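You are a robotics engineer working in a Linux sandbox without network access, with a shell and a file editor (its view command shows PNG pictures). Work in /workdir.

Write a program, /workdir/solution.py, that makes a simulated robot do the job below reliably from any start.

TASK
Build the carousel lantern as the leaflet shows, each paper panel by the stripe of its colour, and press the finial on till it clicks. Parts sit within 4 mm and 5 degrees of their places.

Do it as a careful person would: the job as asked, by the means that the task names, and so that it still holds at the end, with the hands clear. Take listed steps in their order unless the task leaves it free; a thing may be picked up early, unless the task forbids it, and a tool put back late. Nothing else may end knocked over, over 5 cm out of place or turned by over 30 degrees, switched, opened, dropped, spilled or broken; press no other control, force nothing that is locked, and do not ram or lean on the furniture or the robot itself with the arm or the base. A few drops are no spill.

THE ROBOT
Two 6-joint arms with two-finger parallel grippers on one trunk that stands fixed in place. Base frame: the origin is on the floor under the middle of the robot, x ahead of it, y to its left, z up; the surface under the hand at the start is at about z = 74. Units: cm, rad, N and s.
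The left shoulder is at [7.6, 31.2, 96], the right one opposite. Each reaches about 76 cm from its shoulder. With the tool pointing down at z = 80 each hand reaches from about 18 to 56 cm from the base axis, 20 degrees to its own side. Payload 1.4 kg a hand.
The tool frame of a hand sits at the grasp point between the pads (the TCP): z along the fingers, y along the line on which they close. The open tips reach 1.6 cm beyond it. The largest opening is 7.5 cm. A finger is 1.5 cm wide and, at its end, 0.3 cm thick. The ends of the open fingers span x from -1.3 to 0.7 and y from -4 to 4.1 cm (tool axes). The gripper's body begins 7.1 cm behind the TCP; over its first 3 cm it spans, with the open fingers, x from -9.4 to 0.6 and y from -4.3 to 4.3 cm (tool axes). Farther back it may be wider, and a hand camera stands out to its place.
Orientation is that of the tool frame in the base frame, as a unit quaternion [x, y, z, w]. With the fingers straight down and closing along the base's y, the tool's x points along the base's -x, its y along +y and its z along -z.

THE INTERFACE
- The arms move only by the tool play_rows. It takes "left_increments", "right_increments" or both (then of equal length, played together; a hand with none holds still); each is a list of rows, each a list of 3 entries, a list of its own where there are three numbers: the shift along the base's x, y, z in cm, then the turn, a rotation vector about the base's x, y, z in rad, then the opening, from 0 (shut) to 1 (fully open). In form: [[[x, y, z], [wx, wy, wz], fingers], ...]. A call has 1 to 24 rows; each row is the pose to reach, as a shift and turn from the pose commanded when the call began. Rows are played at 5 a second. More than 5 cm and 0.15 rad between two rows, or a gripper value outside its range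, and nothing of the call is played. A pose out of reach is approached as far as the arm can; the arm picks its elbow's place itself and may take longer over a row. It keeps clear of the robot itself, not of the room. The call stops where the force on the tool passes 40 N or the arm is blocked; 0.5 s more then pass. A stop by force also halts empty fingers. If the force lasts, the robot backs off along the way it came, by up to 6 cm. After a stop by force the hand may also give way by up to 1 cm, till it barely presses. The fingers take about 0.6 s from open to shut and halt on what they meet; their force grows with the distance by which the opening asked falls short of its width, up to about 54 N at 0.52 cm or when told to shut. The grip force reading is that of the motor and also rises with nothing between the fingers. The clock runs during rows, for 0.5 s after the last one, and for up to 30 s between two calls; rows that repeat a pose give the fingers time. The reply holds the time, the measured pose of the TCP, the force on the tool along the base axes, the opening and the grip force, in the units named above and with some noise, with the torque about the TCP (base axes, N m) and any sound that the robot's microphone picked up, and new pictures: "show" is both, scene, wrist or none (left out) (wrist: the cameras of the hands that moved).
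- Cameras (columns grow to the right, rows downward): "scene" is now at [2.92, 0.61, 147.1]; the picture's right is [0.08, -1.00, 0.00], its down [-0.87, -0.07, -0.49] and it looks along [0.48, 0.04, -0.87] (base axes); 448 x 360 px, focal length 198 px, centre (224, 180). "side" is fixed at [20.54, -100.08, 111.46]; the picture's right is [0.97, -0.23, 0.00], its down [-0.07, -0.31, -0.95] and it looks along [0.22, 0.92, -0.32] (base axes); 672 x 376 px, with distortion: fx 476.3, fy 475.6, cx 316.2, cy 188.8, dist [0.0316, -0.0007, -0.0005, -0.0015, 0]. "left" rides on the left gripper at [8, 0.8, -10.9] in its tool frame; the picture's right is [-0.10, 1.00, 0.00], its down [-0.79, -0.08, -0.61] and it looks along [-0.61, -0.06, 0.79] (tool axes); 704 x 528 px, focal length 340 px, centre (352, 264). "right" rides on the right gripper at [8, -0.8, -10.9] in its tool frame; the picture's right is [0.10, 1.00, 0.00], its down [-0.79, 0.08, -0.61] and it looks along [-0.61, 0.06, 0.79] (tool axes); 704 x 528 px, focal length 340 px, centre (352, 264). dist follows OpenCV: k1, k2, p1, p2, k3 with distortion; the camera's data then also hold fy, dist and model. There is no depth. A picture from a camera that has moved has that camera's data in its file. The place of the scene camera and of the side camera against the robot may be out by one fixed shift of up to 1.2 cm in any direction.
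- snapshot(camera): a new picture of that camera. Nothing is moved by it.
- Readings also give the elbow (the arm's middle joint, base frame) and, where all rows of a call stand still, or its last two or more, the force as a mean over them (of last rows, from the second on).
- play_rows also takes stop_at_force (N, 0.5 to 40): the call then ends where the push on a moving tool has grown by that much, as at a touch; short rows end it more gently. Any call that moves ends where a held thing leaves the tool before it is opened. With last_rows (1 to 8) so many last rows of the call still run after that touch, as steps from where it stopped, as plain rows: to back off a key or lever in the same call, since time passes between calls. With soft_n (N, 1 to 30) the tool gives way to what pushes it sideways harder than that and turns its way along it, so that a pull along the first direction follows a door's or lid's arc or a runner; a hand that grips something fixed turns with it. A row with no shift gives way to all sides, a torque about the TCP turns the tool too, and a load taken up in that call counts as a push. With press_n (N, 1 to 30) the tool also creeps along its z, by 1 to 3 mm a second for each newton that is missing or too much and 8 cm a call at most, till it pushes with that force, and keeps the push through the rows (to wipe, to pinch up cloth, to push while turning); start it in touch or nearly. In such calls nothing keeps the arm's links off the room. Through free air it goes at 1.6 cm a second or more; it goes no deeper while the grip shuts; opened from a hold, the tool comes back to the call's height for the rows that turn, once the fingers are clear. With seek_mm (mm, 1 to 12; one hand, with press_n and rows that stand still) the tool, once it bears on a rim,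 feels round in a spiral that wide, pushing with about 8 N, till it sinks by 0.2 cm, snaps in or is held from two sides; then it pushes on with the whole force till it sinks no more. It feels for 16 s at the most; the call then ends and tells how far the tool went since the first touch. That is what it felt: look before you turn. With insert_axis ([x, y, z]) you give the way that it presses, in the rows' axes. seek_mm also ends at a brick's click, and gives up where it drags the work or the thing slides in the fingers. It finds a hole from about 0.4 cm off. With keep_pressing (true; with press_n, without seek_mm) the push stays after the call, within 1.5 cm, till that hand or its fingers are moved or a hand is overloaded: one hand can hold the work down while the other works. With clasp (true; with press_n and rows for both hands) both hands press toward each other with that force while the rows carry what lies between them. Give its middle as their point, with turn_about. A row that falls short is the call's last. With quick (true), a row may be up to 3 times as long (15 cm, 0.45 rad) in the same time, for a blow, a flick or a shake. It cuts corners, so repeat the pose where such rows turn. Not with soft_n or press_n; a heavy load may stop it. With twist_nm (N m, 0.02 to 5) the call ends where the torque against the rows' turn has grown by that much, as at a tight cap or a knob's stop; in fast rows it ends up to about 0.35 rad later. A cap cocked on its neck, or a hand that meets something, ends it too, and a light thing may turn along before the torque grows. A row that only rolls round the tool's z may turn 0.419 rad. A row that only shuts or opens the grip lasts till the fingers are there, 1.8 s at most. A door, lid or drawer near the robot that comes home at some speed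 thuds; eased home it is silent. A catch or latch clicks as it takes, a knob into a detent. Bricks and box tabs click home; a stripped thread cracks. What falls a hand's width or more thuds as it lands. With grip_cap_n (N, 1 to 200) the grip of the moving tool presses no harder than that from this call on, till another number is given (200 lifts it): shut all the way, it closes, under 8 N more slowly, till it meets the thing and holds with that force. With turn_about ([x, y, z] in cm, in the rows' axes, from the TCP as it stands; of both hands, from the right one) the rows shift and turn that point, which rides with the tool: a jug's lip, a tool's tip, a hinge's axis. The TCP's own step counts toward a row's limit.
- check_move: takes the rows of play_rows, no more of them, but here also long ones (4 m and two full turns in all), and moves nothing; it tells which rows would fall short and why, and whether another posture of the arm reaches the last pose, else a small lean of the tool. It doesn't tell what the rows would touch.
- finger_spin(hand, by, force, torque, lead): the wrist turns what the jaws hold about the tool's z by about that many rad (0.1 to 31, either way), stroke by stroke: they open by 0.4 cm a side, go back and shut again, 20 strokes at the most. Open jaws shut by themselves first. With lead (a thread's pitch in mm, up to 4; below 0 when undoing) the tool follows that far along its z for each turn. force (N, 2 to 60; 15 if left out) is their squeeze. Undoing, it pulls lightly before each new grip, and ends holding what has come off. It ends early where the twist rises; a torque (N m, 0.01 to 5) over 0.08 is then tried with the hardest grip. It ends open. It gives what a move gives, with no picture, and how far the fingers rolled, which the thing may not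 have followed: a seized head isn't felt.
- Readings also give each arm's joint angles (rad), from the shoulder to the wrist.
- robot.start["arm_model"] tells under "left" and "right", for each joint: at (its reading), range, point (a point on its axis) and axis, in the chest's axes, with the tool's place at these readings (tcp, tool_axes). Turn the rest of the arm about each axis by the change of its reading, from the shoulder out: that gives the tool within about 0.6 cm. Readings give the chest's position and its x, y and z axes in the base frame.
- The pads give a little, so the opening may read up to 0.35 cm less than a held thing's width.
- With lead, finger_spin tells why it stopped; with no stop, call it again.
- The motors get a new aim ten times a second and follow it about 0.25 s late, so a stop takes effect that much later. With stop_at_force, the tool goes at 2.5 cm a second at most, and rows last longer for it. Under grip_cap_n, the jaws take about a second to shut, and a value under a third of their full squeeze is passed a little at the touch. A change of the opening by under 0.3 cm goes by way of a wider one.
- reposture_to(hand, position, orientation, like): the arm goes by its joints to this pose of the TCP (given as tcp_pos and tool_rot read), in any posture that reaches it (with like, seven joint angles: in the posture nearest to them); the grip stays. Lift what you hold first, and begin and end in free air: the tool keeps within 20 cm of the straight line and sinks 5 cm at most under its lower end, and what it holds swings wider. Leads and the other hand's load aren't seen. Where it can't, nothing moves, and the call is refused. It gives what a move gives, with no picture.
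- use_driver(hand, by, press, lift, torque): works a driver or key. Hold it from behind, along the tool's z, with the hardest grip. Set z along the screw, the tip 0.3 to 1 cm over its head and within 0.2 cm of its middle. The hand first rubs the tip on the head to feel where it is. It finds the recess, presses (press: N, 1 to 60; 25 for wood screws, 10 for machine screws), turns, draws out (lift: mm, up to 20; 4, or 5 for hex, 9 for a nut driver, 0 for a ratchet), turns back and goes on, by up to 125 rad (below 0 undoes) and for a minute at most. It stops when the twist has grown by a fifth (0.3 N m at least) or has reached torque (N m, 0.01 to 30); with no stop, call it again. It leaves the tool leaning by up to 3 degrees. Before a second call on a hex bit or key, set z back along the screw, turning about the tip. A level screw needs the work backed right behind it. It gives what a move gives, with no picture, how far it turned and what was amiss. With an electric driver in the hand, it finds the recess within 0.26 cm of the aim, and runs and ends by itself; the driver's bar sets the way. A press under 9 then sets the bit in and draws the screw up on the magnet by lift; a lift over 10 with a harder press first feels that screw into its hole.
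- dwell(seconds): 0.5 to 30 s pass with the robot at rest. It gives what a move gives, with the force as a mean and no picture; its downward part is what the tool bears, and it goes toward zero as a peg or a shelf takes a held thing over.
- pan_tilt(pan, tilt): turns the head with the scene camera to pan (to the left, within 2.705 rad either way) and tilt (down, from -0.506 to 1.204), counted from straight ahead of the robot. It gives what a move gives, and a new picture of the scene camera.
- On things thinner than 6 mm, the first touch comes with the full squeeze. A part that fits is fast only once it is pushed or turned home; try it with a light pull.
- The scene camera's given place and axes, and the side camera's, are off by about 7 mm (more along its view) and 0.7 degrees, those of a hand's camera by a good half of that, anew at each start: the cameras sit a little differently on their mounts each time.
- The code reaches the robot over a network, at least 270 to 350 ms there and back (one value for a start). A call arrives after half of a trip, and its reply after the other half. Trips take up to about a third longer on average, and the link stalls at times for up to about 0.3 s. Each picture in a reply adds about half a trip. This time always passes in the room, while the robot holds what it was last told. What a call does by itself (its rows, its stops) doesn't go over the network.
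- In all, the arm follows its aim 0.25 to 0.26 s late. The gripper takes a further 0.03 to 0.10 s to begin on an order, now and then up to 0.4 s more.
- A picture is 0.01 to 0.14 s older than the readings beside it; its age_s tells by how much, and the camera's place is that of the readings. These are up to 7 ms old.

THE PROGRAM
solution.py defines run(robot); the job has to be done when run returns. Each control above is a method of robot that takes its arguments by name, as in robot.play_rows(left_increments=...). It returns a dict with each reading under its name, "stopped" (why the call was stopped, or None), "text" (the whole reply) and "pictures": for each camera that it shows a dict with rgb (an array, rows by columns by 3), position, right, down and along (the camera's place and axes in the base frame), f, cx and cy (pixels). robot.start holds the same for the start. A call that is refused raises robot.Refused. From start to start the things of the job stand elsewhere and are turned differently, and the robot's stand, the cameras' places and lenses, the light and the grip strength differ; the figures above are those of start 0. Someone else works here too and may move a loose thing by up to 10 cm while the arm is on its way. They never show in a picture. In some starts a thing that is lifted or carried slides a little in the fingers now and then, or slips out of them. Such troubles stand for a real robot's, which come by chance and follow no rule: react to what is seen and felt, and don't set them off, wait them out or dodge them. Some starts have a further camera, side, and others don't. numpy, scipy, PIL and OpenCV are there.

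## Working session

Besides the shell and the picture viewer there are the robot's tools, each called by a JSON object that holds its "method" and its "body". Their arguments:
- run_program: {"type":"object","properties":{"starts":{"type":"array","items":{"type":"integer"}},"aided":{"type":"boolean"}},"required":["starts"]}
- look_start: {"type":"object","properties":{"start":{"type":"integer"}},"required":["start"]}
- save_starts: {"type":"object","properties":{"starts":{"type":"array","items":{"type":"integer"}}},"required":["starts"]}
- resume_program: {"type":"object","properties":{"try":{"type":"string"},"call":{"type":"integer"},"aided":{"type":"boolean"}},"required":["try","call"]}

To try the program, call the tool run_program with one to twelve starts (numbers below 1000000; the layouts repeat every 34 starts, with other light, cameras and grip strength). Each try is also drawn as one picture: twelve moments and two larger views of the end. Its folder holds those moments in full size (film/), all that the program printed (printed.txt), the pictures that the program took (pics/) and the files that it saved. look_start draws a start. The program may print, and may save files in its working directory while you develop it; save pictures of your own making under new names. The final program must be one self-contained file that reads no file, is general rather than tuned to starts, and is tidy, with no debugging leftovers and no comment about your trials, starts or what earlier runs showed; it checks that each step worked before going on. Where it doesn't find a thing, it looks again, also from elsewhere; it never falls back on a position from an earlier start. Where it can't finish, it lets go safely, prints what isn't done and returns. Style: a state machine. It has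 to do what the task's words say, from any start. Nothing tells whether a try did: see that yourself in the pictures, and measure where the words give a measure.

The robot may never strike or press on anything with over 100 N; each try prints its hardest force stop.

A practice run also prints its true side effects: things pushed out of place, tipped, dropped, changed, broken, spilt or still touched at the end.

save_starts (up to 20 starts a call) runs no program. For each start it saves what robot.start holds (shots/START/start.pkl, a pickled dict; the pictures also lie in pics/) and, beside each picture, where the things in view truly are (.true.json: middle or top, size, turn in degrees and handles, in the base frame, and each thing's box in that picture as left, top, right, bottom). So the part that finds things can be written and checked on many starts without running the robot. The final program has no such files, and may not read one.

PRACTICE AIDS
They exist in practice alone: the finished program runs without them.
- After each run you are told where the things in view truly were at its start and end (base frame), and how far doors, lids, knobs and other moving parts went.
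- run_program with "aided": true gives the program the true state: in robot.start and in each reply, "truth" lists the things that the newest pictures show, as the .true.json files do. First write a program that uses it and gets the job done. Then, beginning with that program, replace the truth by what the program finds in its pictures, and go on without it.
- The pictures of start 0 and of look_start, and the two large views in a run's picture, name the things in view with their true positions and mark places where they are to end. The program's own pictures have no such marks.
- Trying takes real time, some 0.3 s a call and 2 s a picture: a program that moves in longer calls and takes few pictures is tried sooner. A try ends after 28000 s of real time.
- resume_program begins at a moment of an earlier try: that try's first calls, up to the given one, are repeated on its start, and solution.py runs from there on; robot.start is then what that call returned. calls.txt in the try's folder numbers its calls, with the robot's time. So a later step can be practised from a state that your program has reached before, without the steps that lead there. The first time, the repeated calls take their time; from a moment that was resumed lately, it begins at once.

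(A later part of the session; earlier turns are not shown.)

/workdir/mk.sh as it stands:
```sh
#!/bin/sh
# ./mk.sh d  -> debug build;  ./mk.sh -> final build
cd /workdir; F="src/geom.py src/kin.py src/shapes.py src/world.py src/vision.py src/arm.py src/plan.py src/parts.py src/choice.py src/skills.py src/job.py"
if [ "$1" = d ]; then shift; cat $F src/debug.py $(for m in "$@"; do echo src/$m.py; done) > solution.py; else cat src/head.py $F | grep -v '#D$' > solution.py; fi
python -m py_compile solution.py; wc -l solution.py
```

```bash
cd /workdir && cat src/parts.py
```

```text
# ---------------------------------------------------------------- the parts, and how they may be held

UNNOTICED = np.array([0.08, 0.08, 0.08, 0.008, 0.008, 0.008])      # how far anything may have shifted unseen
SLIDE = np.array([0.1, 0.03, 0.1, 0.006, 0.04, 0.006])             # how a part shifts between the pads (tool axes)
HOVER = 1.8                                                        # the height over a rim at which a part arrives
SNUG = np.array([0.03, 0.03, 0.01, 0.003, 0.003, 0.02])            # the play of a tenon in its hole
TOLERANCE = (0.4, 5 * DEGREE)                                      # how far a part may sit from its place
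WORKPLACE = np.array([44.0, 0.0, TABLE_Z])                         # the middle of what the hands reach


@contextlib.contextmanager
def supposing(thing, T, is_placed=False):
    """For a while the thing counts as standing at this pose."""
    before = thing.parent, thing.local, thing.is_placed
    thing.parent, thing.local, thing.is_placed = None, T, is_placed
    try:
        yield
    finally:
        thing.parent, thing.local, thing.is_placed = before


def resting(height, count=1, span=2 * math.pi, lean=0.0):
    """A way to rest on a level surface: with the origin this high, leaning so far, and turned in equal steps."""
    yaws = (np.arange(count) - (count - 1) / 2) * span / count
    return [np.array([pose(height * UP, rot_z(yaw) @ rot_y(lean)) for yaw in yaws])]


class Thing(Body):
    """Something on the table. It is searched for in steps of `step`; its height and tilt vary by `wobble`."""

    proof = GOOD_FIT            # how well its outline has to fit where it is first found
    headings, rolls = 1, 1      # the ways to lie that look alike
    is_small = False            # it is easily mistaken, so it has to be found from near by and from two sides
    trust = 1.0                 # the weight of what its outline tells
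    on_edge = (0.4, 0.22)       # how it is raised and tilted on uneven ground
    floors = ()                 # what it may stand on, and so does not count as hiding its foot

    def __init__(self, kit, name, shape, rests, step, wobble=(0.003, 1e-4)):
        super().__init__(kit.world, name, shape)
        self.kit, self.rests, self.step, self.wobble = kit, rests, step, wobble
        self.balls = shape_balls(shape)
        self.is_stowed = False      # it stands in a hole or a slot, and moves only with its parent
        self.is_missed = False      # it has to be looked for before it is used
        self.misses = 0             # how many pictures in a row have not shown it where it should be
        self.is_placed, self.last_seen = False, None
        self.home = None            # where a hand has taken it from
        self.hint = None            # the cost and the direction of a first view that a second one has to bear out
        self.rumours = []           # the cost and the place of each first view that was not borne out
        self.vain_looks = []        # the place and the direction of each view that has not shown it
        self.slid = HERE            # how far the robot has slid it

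    def all_balls(self, T):
        """Balls that fill the thing and its riders when it has this pose."""
        return np.vstack([moved_balls(T @ local, member.balls) for member, local in self.family()])

    def forget(self):
        """It is not where it was thought to be."""
        if self.hint:
            self.rumours.append((self.hint[0], *self.middle()))
        else:
            self.last_seen, self.rumours = self.pose()[:3, 3], []
        self.parent, self.local, self.hint, self.is_stowed, self.is_snug = None, None, None, False, False

    def middle(self, T=None):
        return apply(self.pose() if T is None else T, self.balls[:, :3].mean(0))

    def lookalikes(self, T):
        """The poses that colours alone do not tell from this one."""
        if tilt_of(T) < 1.0:
            return [T]
        middle = pose(self.middle(T))
        return [middle @ pose(turn=rot_z(2 * math.pi * k / self.headings)) @ inv(middle) @ T @ pose(turn=rot_z(n * QUARTER))
                for k in range(self.headings) for n in range(self.rolls)]

    def merit(self, sighting):
        """More than 0 where a sighting shows this thing."""
        return sighting.found - self.proof if sighting.found > self.proof and sighting.colour() > 0.25 else 0.0

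    def on_the_level(self, shift, turn, wobble):
        """The covariance of a move over the surface that the thing stands on."""
        return self.spread((shift, shift, wobble[0], wobble[1], wobble[1], turn), pose(self.pose()[:3, 3]))

    def leeway(self):
        """Covariances of how it may have moved since it was last seen: as a rule, and at worst."""
        return self.on_the_level(0.08, 0.008, (0.003, 1e-4)), self.on_the_level(1.2, 0.1, self.wobble)

    def is_sure(self):
        base = self.kit.base
        return (self.is_known() and base.is_known() and self.hint is None
                and np.trace(self.world.doubt(base, self)[:3, :3]) < 0.45 ** 2)


class Grip:
    """A tool pose in a part's frame that puts the pads, this far beyond the TCP, on a point."""

    def __init__(self, point, yaw, pitch, depth, cost=0.0, roll=0):
        R = down(yaw * DEGREE, pitch * DEGREE, roll * DEGREE)
        self.pose, self.cost = pose(np.array(point, float) - depth * R[:, 2], R), cost + abs(roll) / 6


class Part(Thing):
    """A piece of the lantern. Its `tips` go `entry` deep into its place; it is lifted by `lift` to come free."""

    sides, width, spare, force = 24, 1.0, 2.4, 54
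    lift, entry, tips = 2.0, 1.0, [(0.0, 0.0, 0.0)]
    aim = (0.08, 0.08, 0.2, 0.03, 0.03, 0.3)      # how well it is lined up over its place
    play, bite = 0.35, 0.27                       # it is in with its tips within this play, and this deep
    glide = 0.3                                   # it may be let go this high, and slides home by itself
    ways_in = ("plain", "stir")
    fits_snugly, has_flanks = False, True
    shows_its_slip = True                         # the camera of the hand that holds it can tell how far it has slid
    may_lie = True                                # the fingers find a hold on it when it lies on the table

    def __init__(self, kit, name, shape, rests, step=0.8, wobble=(0.03, 0.005)):
        super().__init__(kit, name, shape, rests, step, wobble)
        self.turns = [pose(turn=rot_z(2 * math.pi * k / self.sides)) for k in range(self.sides)]
        self.mouth = pose(np.mean(self.tips, 0))
        self.bad_holds = []
        self.is_watched = False      # the free hand's camera has just seen it, which the holder's own does not overrule
        body = Solids([(shape, HERE)])
        hand = kit.rig.arms[0].hand_balls(self.width + self.spare)
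        self.grips = [g for g in self.ways_to_hold() if body.gap(moved_balls(g.pose, hand)) > 0.25]

    def ways_to_hold(self):
        raise NotImplementedError

    def places(self):
        """The poses in which the part may end."""
        raise NotImplementedError

    def next_places(self):
        return self.places()

    def bearers(self):
        """The things to be measured when the part goes to its place."""
        return [self.kit.base]

    def rise(self):
        """How far it has to be lifted to come free."""
        return max(self.lift, self.entry + 1.0) if self.parent is self.kit.base else self.lift

    def heights(self, slack):
        """How high over its place it is let go and is brought in; with slack (up to 1) the two are nearer together."""
        return slack * self.glide, self.entry + HOVER * (1.0 - slack / 2)

    def awkwardness(self, tool):
        """A cost for putting it in with the tool in this pose."""
        return 0.0

    def squared(self, hold):
        """What becomes of a hold when the pads have centred the part and turned it square to themselves."""
        across = hold[:3, 1] * [1.0, 1.0, 0.0]
        across = unit(across if self.sides > 4 else across * (np.abs(across) == np.abs(across).max()))
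        R, pads = rot(np.cross(hold[:3, 1], across)) @ hold[:3, :3], apply(hold, UP)
        return pose(pads - (pads @ across) * across - R[:, 2], R)

    def come_square(self, arm):
        """Takes in that the part lies flat between the pads of the hand that holds it."""
        hold = self.squared(inv(self.local))
        pads = pose(apply(hold, UP), np.array([np.cross(hold[:3, 1], UP), hold[:3, 1], UP]).T)
        A = adjoint(inv(pads))
        firmness = np.square([0.0, 1 / 0.06, 0.0, self.has_flanks / 0.012, 0.0, (self.sides <= 4) / 0.012])
        self.world.measure(arm, self, inv(hold), (A.T * firmness) @ A, np.zeros(6))

    def regain(self, picture):
        """Searches a picture for the held part, over all the ways in which it may have slid between the pads."""
        is_own = picture.camera is self.parent.camera
        if is_own and (self.is_watched or not self.shows_its_slip):
            return False
        local, pads, sightings = self.local, pose(UP), []
        steps = (0.0, -0.6, 0.6, -1.2, 1.2)
        for x, z, turn in itertools.product(steps, steps, (0.0, -0.2, 0.2)):
            self.local = pads @ pose((x, 0.0, z), rot_y(turn)) @ inv(pads) @ local
            sightings.append(Sighting(picture, self, self.spread(2.2 * SLIDE, self.parent.tool)))
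        self.local = local
        best = max(sightings, key=lambda sighting: sighting.is_telling and sighting.matched * sighting.found)
        log('    regain', self.name, best.found, best.is_telling and best.matched, sightings[0].found, sightings.index(best))  #D
        if not best.is_telling or best.found < (0.75 if is_own else 0.55):
            return False
        self.world.loosen(self, 8 * SLIDE, self.parent.tool)
        best.take_in(False)
        return True

    def vagueness(self):
        """How unsure it is where the tips are over the base: the largest level deviation, and its bearing."""
        doubt = self.world.doubt(self.kit.base, self)
        levers = [self.pose()[:2, :3] @ np.hstack([np.eye(3), -hat(np.array(tip))]) for tip in self.tips]
        sizes, ways = np.linalg.eigh(np.mean([lever @ doubt @ lever.T for lever in levers], 0))
        return math.sqrt(sizes[1]), math.atan2(ways[1, 1], ways[0, 1])

    def nearest_place(self, goal):
        """The end pose, as now known, that is most like this one."""
        place = min(self.places(), key=lambda T: distance(T, goal))
        if self.sides > 4:
            return place @ pose(turn=rot_z(yaw_of(inv(place) @ goal)))
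        return min((place @ turn for turn in self.turns), key=lambda T: angle(T, goal))

    def is_like(self, T):
        """Whether it has about this pose."""
        return (np.linalg.norm(self.middle(T) - self.middle()) < 2.0
                and min(angle(T @ turn, self.pose()) for turn in self.turns) < 0.45)

    def over(self, goal):
        """How far the tips are from where they belong: the most that one is off to the side, and too high."""
        miss = apply(inv(goal) @ self.pose(), self.tips) - self.tips
        return float(np.hypot(miss[:, 0], miss[:, 1]).max()), float(miss[:, 2].max())

    def is_in(self, goal):
        aside, height = self.over(goal)
        return aside < self.play and height < self.entry - self.bite

    def is_right(self, margin=0.15):
        """Whether it sits in its place, with this share of the tolerance to spare."""
        goal = self.nearest_place(self.pose())
        shift = max(distance(goal, self.pose()), np.linalg.norm(self.middle(goal) - self.middle()))
        return max(shift / TOLERANCE[0], angle(goal, self.pose()) / TOLERANCE[1]) < 1.0 - margin

    def leeway(self):
        unnoticed = self.spread(UNNOTICED)
        if isinstance(self.parent, Arm):
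            slide = self.spread(SLIDE, self.parent.tool)
            return slide + 0.1 * unnoticed, 30 * slide * (not self.is_watched)
        if self.is_stowed:
            return (0.1 * unnoticed, 0 * unnoticed) if self.is_snug else (unnoticed, 9 * unnoticed)
        return unnoticed, self.on_the_level(1.0, 0.1, self.on_edge)


class Light(Part):
    sides, width, spare, force, entry = 36, 3.6, 2.0, 30, WELL_DEPTH
    proof, is_small, trust = 0.76, True, 0.3
    aim = (0.08, 0.08, 0.2, 0.04, 0.04, 0.3)

    def ways_to_hold(self):
        return [Grip((0.005 * pitch, 0, 1.25 + 0.004 * abs(pitch)), 0, pitch, 1.2, abs(pitch - 20) / 20 + 2 * (pitch > 50), roll)
                for pitch in (-30, -15, 0, 15, 28, 38, 46, 52) for roll in (0, -9, 9, -17, 17)]

    def lookalikes(self, T):
        """At the edge of a board it may also lean on that edge."""
        ring = np.array([1.8 * rot_z(k * QUARTER / 3)[0] for k in range(12)])
        heights = self.kit.carriers(self, T[:3, 3] + ring)[0]
        uphill = unit((heights - heights.mean()) @ ring)
        leaning = pose([*(T[:3, 3] + 0.6 * uphill)[:2], heights.min() + 0.6], rot(0.36 * np.cross(uphill, UP)))
        return [T, leaning] if np.ptp(heights) > 0.1 else [T]

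    def places(self):
        wells = [self.kit.base.pose() @ pose((0, y, -WELL_DEPTH)) for y in (-WELL, WELL)]
        taken = [light.pose() for light in self.kit.lights if light.is_placed and light is not self]
        return [well for well in wells if all(distance(well, T) > 2.5 for T in taken)]

    def is_entering(self):
        """Whether it is held so near to a well that the well's rim may be taken for its own."""
        return isinstance(self.parent, Arm) and min(distance(well, self.pose()) for well in self.places()) < self.entry + 1.0

    def leeway(self):
        near, far = super().leeway()
        return near, far * (not self.is_entering())

    def regain(self, picture):
        return not self.is_entering() and super().regain(picture)


class Spindle(Part):
    width, lift, entry, tips = 1.6, TENON + 1.0, TENON, [(0.0, 0.0, -TENON)]
    ways_in, fits_snugly = ("stir",), True
    headings, is_small = 2, True

    def ways_to_hold(self):
        return [Grip((0, 0, 1.9), 0, pitch, 0.6, abs(pitch - 28) / 20) for pitch in (-30, -15, 15, 28, 38, 46, 78)]

    def places(self):
        return [self.kit.base.pose()]


class Carousel(Part):
    width, lift, entry, tips = 1.4, 4.5, 1.5, [(0.0, 0.0, -1.5)]

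    def ways_to_hold(self):
        return [Grip((0, 0, 1.3), 0, pitch, 0.9, abs(pitch - 15) / 20) for pitch in (0, 15, 28, 38, 46)]

    def places(self):
        return [pose(apply(self.kit.spindle.pose(), SPINDLE_HEIGHT * UP), self.kit.base.pose()[:3, :3])]

    def bearers(self):
        return [self.kit.base, self.kit.spindle]


class Post(Part):
    sides, width, spare, lift, entry, tips = 1, 1.8, 2.0, TENON + 1.0, TENON, [(0.0, 0.0, -TENON)]
    aim = (0.08, 0.08, 0.2, 0.03, 0.03, 0.025)
    ways_in, fits_snugly, glide = ("stir", "stir", "lean"), True, 0.5
    headings, rolls, is_small = 2, 4, True

    def ways_to_hold(self):
        return [Grip((0, 0, z), yaw, pitch, 0.3, z / 5 + abs(pitch - 28) / 25) for yaw in (0, 90, 180, 270)
                for z in (4, 6.5, 9, 11.5) for pitch in (-70, -55, -40, -20, 0, 15, 28, 40, 52, 65, 78)]

    def places(self):
        sockets = [self.kit.base.pose() @ pose(turn=rot_z(k * QUARTER)) @ pose((-SOCKET, SOCKET, 0)) for k in range(4)]
        taken = [post.pose() for post in self.kit.posts if post.is_placed and post is not self]
        return [socket for socket in sockets if all(distance(socket, T) > 2.5 for T in taken)]

    def next_places(self):
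        """The socket that is hardest to get at from the rack's side, while few posts are in the way."""
        side = math.copysign(0.5, self.kit.rack.pose()[1, 3])
        return [max(self.places(), key=lambda T: T[0, 3] - side * T[1, 3])]


class Panel(Part):
    sides, width, spare, lift, entry = 2, 0.35, 2.4, 3.6, POST_HEIGHT
    tips = [(0.0, -PANEL_HALF, 0.0), (0.0, PANEL_HALF, 0.0)]
    aim = (0.06, 0.08, 0.2, 0.015, 0.03, 0.008)
    ways_in, glide, may_lie, shows_its_slip = ("plain", "rock", "plain", "stir"), 1.5, False, False

    def __init__(self, kit, colour):
        super().__init__(kit, colour + " panel", panel_shape(colour), resting(0.17, 24, lean=QUARTER), 1.2)
        self.colour = colour

    def ways_to_hold(self):
        by_top = [Grip((0, y, PANEL_HEIGHT - 0.7), 90, pitch, 0.8, abs(y) / 4 + abs(pitch - 15) / 40)
                  for y in (-4.5, -2.2, 0, 2.2, 4.5) for pitch in (-45, -30, -15, 0, 15, 30, 45, 55, 65, 75)]
        by_side = [Grip((0, 0.7 - PANEL_HALF, z), 90, pitch, 0.8, 2.0) for z in (4, 7, 10) for pitch in (40, 60, 85, 115)]
        return by_top + by_side

    def awkwardness(self, tool):
        return np.square(max(0.0, 130.0 - tilt_of(tool) / DEGREE) / 7.0)

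    def places(self):
        return [self.kit.base.pose() @ pose(turn=rot_z(STRIPES.index(self.colour) * QUARTER)) @ pose((SOCKET, 0, 0))]


class Frame(Part):
    sides, width, spare, lift, entry = 4, 1.8, 2.4, 2.5, 1.3
    tips = [(x, y, 0.0) for x in (-SOCKET, SOCKET) for y in (-SOCKET, SOCKET)]
    aim, play = (0.1, 0.1, 0.2, 0.015, 0.015, 0.01), 0.5

    def ways_to_hold(self):
        return [Grip((x, 0, 0.62 + 0.003 * pitch), 0, pitch, 1.25, abs(pitch - 10) / 20)
                for x in (-3.1, 2.4) for pitch in (0, 12, 24, 36)]

    def places(self):
        return [self.kit.base.pose() @ pose((0, 0, POST_HEIGHT))]


class Finial(Part):
    width, spare, entry, glide, bite, has_flanks = 2.8, 2.0, 1.0, 0.0, 0.2, False
    proof, headings, is_small, on_edge, trust = 0.58, 12, True, (0.35, 0.03), 0.5

    def merit(self, sighting):
        return sighting.found and (sighting.found + sighting.outline.stands_out() - 0.1 * tilt_of(self.pose())) / 2 - self.proof

    def ways_to_hold(self):
        return [Grip((0, 0, 2.05), 0, pitch, depth, abs(pitch - 10) / 20 + 6.0 * (depth - 0.8))
                for pitch in range(-105, 121, 15) for depth in (0.8, 1.25)]

    def places(self):
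        return [self.kit.frame.pose() @ pose((0, 0, FRAME_THICKNESS))]

    def bearers(self):
        return [self.kit.base, self.kit.frame]


class Bar(Part):
    """The rack's bar, which holds the posts and serves as a handle."""

    sides, width, spare, lift = 2, 3.2, 2.0, 0.0

    def ways_to_hold(self):
        return [Grip((x, 0, 1.35), 0, pitch, 0.9, abs(pitch - 20) / 20)
                for x in (-9.5, -5.8, 0, 5.8, 9.5) for pitch in (0, 15, 28, 40)]


class Kit:
    """All things on the table, and the search for them in a picture."""

    def __init__(self, rig):
        self.rig, self.world = rig, rig.world
        self.trunk = Body(self.world, "trunk", trunk_shape())
        self.world.put(self.trunk, HERE, np.zeros(6))
        self.table = Thing(self, "table", table_shape(), resting(0.0, 5, 0.25), 2.0)
        self.table.proof = FAIR_FIT
        self.leaflet = Thing(self, "leaflet", leaflet_shape(), resting(0.0, 9, 0.9, 0.49), 2.0, (0.3, 0.02))
        self.base = Thing(self, "base", base_shape(), resting(BASE_TOP - TABLE_Z, 36), 1.5)
        self.rack = Thing(self, "rack", rack_shape(), resting(BOARD_TOP - TABLE_Z, 36), 1.5)
        self.tray = Thing(self, "tray", tray_shape(), resting(BOARD_TOP - TABLE_Z, 9, 1.2), 1.5)
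        self.lights = [Light(self, "tea light %d" % k, light_shape(), resting(0.0)) for k in (1, 2)]
        self.spindle = Spindle(self, "spindle", spindle_shape(), resting(0.8, 24, lean=QUARTER))
        self.carousel = Carousel(self, "carousel", carousel_shape(), resting(5.8) + resting(3.6), 1.0, (0.7, 0.06))
        self.posts = [Post(self, "post %d" % k, post_shape(), resting(0.9, 36, lean=QUARTER)) for k in (1, 2, 3, 4)]
        self.panels = [Panel(self, colour) for colour in RACK_ORDER]
        self.frame = Frame(self, "top frame", frame_shape(), resting(0.9, 12, QUARTER), 1.0, (0.4, 0.05))
        self.finial = Finial(self, "finial", finial_shape(), resting(1.4, 8, lean=QUARTER) + resting(0.0))
        self.finial.floors = (self.trunk, self.table, self.tray)
        self.steps = [self.lights, [self.spindle], [self.carousel], self.posts, self.panels, [self.frame], [self.finial]]
        self.steps = [list(s) for s in self.steps]  #D
        self.parts = [part for step in self.steps for part in step]

        self.stow(Bar(self, "rack's bar", bar_shape(), []), self.rack, pose((0, BAR_Y, 0)), 0.1 * SNUG)
        self.stow(self.spindle, self.rack, pose((*SPINDLE_AT, TENON + 0.05)), 1.3 * SNUG)
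        for post, x in zip(self.posts, RACK_SLOTS):
            self.stow(post, self.rack, pose((x, BAR_Y, TENON + 0.05)), 1.3 * SNUG)
        self.stow_panels()

    def stow(self, part, parent, local, sigma, is_snug=True):
        self.world.put(part, local, sigma, parent)
        part.is_stowed, part.is_snug = True, is_snug

    def stow_panels(self):
        for panel, x in zip(self.panels, RACK_SLOTS):
            self.stow(panel, self.rack, pose((x, PANEL_Y, 0)), (0.08, 0.12, 0.02, 0.002, 0.03, 0.01), False)

    def sort_panels(self, picture):
        """Tells by their colours which panel stands in which slot of the rack."""
        slots = np.array([inv(picture.camera.pose()) @ panel.pose() for panel in self.panels])
        scores = {panel: picture.colour_score(panel.shape.spots[panel.shape.spots[:, 2] > 10], slots, 1.0)
                  for panel in self.panels}
        self.panels[:] = max(itertools.permutations(self.panels),
                             key=lambda order: sum(scores[panel][k] for k, panel in enumerate(order)))
        log('  order', [p.colour for p in self.panels], np.array([scores[p] for p in self.panels]))  #D
        self.stow_panels()

    def fix(self, part):
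        """The part is in its place for good."""
        if part.fits_snugly:
            self.stow(part, self.base, inv(self.base.pose()) @ part.nearest_place(part.pose()), SNUG)
        part.is_placed = part.is_stowed = True

    def to_do(self):
        return [part for part in self.parts if not part.is_placed]

    def next_parts(self):
        """What is left of the first step that is not done."""
        steps = [[part for part in step if not part.is_placed] for step in self.steps]
        return next((step for step in steps if step), [])

    def loose(self):
        """What stands about by itself, the big things first."""
        parts = [part for part in self.parts if not part.is_stowed and not isinstance(part.parent, Arm)]
        return [self.base, self.rack, self.tray] + parts

    def loose_near(self, point):
        return [thing for thing in self.loose() if thing.is_known()
                and balls_gap(moved_balls(thing.pose(), thing.balls), np.array([[*point[:2], TABLE_Z, 0.0]])) < 13.0]

    def usual_place(self, thing):
        """Where a thing that has not been seen yet is looked for first."""
        board = self.rack if thing in self.lights else self.tray
        is_near_board = isinstance(thing, Part) and board.is_known()
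        return (3 * board.pose()[:3, 3] + WORKPLACE) / 4 if is_near_board else WORKPLACE

    def on_the_table(self, points):
        if not self.table.is_known():
            return np.ones(len(points), bool)
        return (np.abs(apply(inv(self.table.pose()), points)[:, :2]) < TABLE_HALF).all(1)

    def grid(self, step, centre=None):
        """Points of the table within the robot's view, or near a point."""
        low, high = ((17, -75), (85, 62)) if centre is None else (centre[:2] - 13, centre[:2] + 13)
        points = np.mgrid[low[0]:high[0]:step, low[1]:high[1]:step, TABLE_Z:TABLE_Z + 1].reshape(3, -1).T
        return points[self.on_the_table(points)]

    def carriers(self, thing, points):
        """For points of the table: the height of the surface that this thing would find there, and whose it is."""
        heights, owners = np.full(len(points), TABLE_Z), np.full(len(points), None)
        boards = [(self.tray, BOARD_HALF), (self.rack, BOARD_HALF)]
        for carrier, half in boards + [(self.base, BASE_HALF)] * (thing.home is not None):
            if isinstance(thing, Part) and carrier.is_known():
                on = (np.abs(apply(inv(carrier.pose()), points)[:, :2]) < half).all(1)
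                heights[on], owners[on] = carrier.pose()[2, 3], carrier
        return heights, owners

    def resting_poses(self, thing, rest, points):
        """The poses in which a thing rests in this way at these points of the table."""
        points = np.column_stack([points[:, :2], self.carriers(thing, points)[0]])
        poses = np.tile(rest, (len(points), 1, 1))
        poses[:, :3, 3] += np.repeat(points, len(rest), 0)
        return poses

    def beside(self, thing):
        """The solids of all else that stands on the table."""
        return Solids([(b.shape, b.pose()) for b in self.world.things()
                       if not b.rides_on(thing) and b not in (self.table, self.trunk)])

    def free_spots(self, thing, step):
        """Points a little over the table and what lies on it, where there is room for a thing."""
        points, others = self.grid(step), self.beside(thing)
        points[:, 2] = self.carriers(thing, points)[0] + 1.7
        return points[[others.gap(np.array([[*point, 0.0]])) > 1.0 for point in points]]

    def guesses(self, picture, thing, centre=None):
        """The likeliest poses of a thing by the colours in a picture, where no other thing stands; the best first."""
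        others, points, found = self.beside(thing), self.grid(thing.step, centre), []

        def is_possible(T):
            balls = moved_balls(T, thing.balls)
            return not isinstance(thing, Part) or (others.gap(balls) > -0.9 and picture.frames(balls[:, :3]).all())

        for rest in thing.rests:
            some = picture.likeliest(thing, self.resting_poses(thing, rest, points), thing.step, is_possible)
            log('    guess', thing.name, [(round(s, 2), *T[:2, 3].round().tolist()) for s, T in some])  #D
            found += [(score, T) for score, T in some if score > 0.7 * some[0][0]]
        return [T for _, T in sorted(found, key=lambda guess: -guess[0])]

    def best_sighting(self, picture, thing, centre):
        """The best of all guesses by its outline: cost, pose, sighting and what the thing stands on."""
        options = []
        guesses = [T for T in self.guesses(picture, thing, centre) if picture.overlooks(T[:3, 3]) or not thing.is_small]
        for T in itertools.chain(*map(thing.lookalikes, guesses)):
            heights, owners = self.carriers(thing, around(thing.middle(T), 1.7))
            wobble = np.maximum(thing.wobble, thing.on_edge) if np.ptp(heights) > 0.1 else thing.wobble
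            with supposing(thing, T):
                sighting = Sighting(picture, thing, thing.on_the_level(thing.step, 0.12, wobble))
                merit = thing.merit(sighting)
            if merit > 0.0:
                log('      try', T[:3, 3], np.degrees(tilt_of(T)), sighting.found, merit)  #D
                options.append((0.06 * tilt_of(T) - merit, T, sighting, owners[-1]))
        return cheapest(options)

    def discover(self, picture, thing, centre=None):
        """Searches a picture for a thing and measures it; the world stays as it is if the thing is not found."""
        cost, *found = self.best_sighting(picture, thing, centre)
        if not found:
            return False
        (T, sighting, owner), hint = found, thing.hint
        before, ray = hint and thing.pose(), unit(T[:3, 3] - picture.camera.pose()[:3, 3])
        if hint and cost > hint[0] + 0.1 * (distance(before, T) < 6.0) and not thing.is_like(picture.camera.pose() @ sighting.seen):
            return False
        self.world.put(thing, T, np.zeros(6))
        sighting.take_in(True)
        if owner in (self.rack, self.base):
            self.world.attach(thing, owner)
        if not (hint and thing.is_like(before)):
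            thing.hint = (cost, ray) if thing.is_small else None
        elif ray @ hint[1] < 0.94:
            thing.hint = None
        log('    FOUND', thing.name, sighting.found, cost, thing.hint is None, show(thing.pose()))  #D
        return True

    def spot(self, picture, thing):
        """Measures a thing where it is thought to be or, if it is loose and not there, nearby."""
        if not thing.is_known():
            return self.discover(picture, thing)
        if thing.hint and self.discover(picture, thing):
            return True
        found = picture.locate(thing)
        if found is False and isinstance(thing.parent, Arm):
            return thing.regain(picture)
        if found is False and thing in self.loose() and not thing.hint:
            return self.discover(picture, thing, thing.pose()[:3, 3])
        return found
```

```bash
cd /workdir && ./mk.sh d && rm -rf old/src12 && cp -r src old/src12
```

```text
3492 solution.py
```

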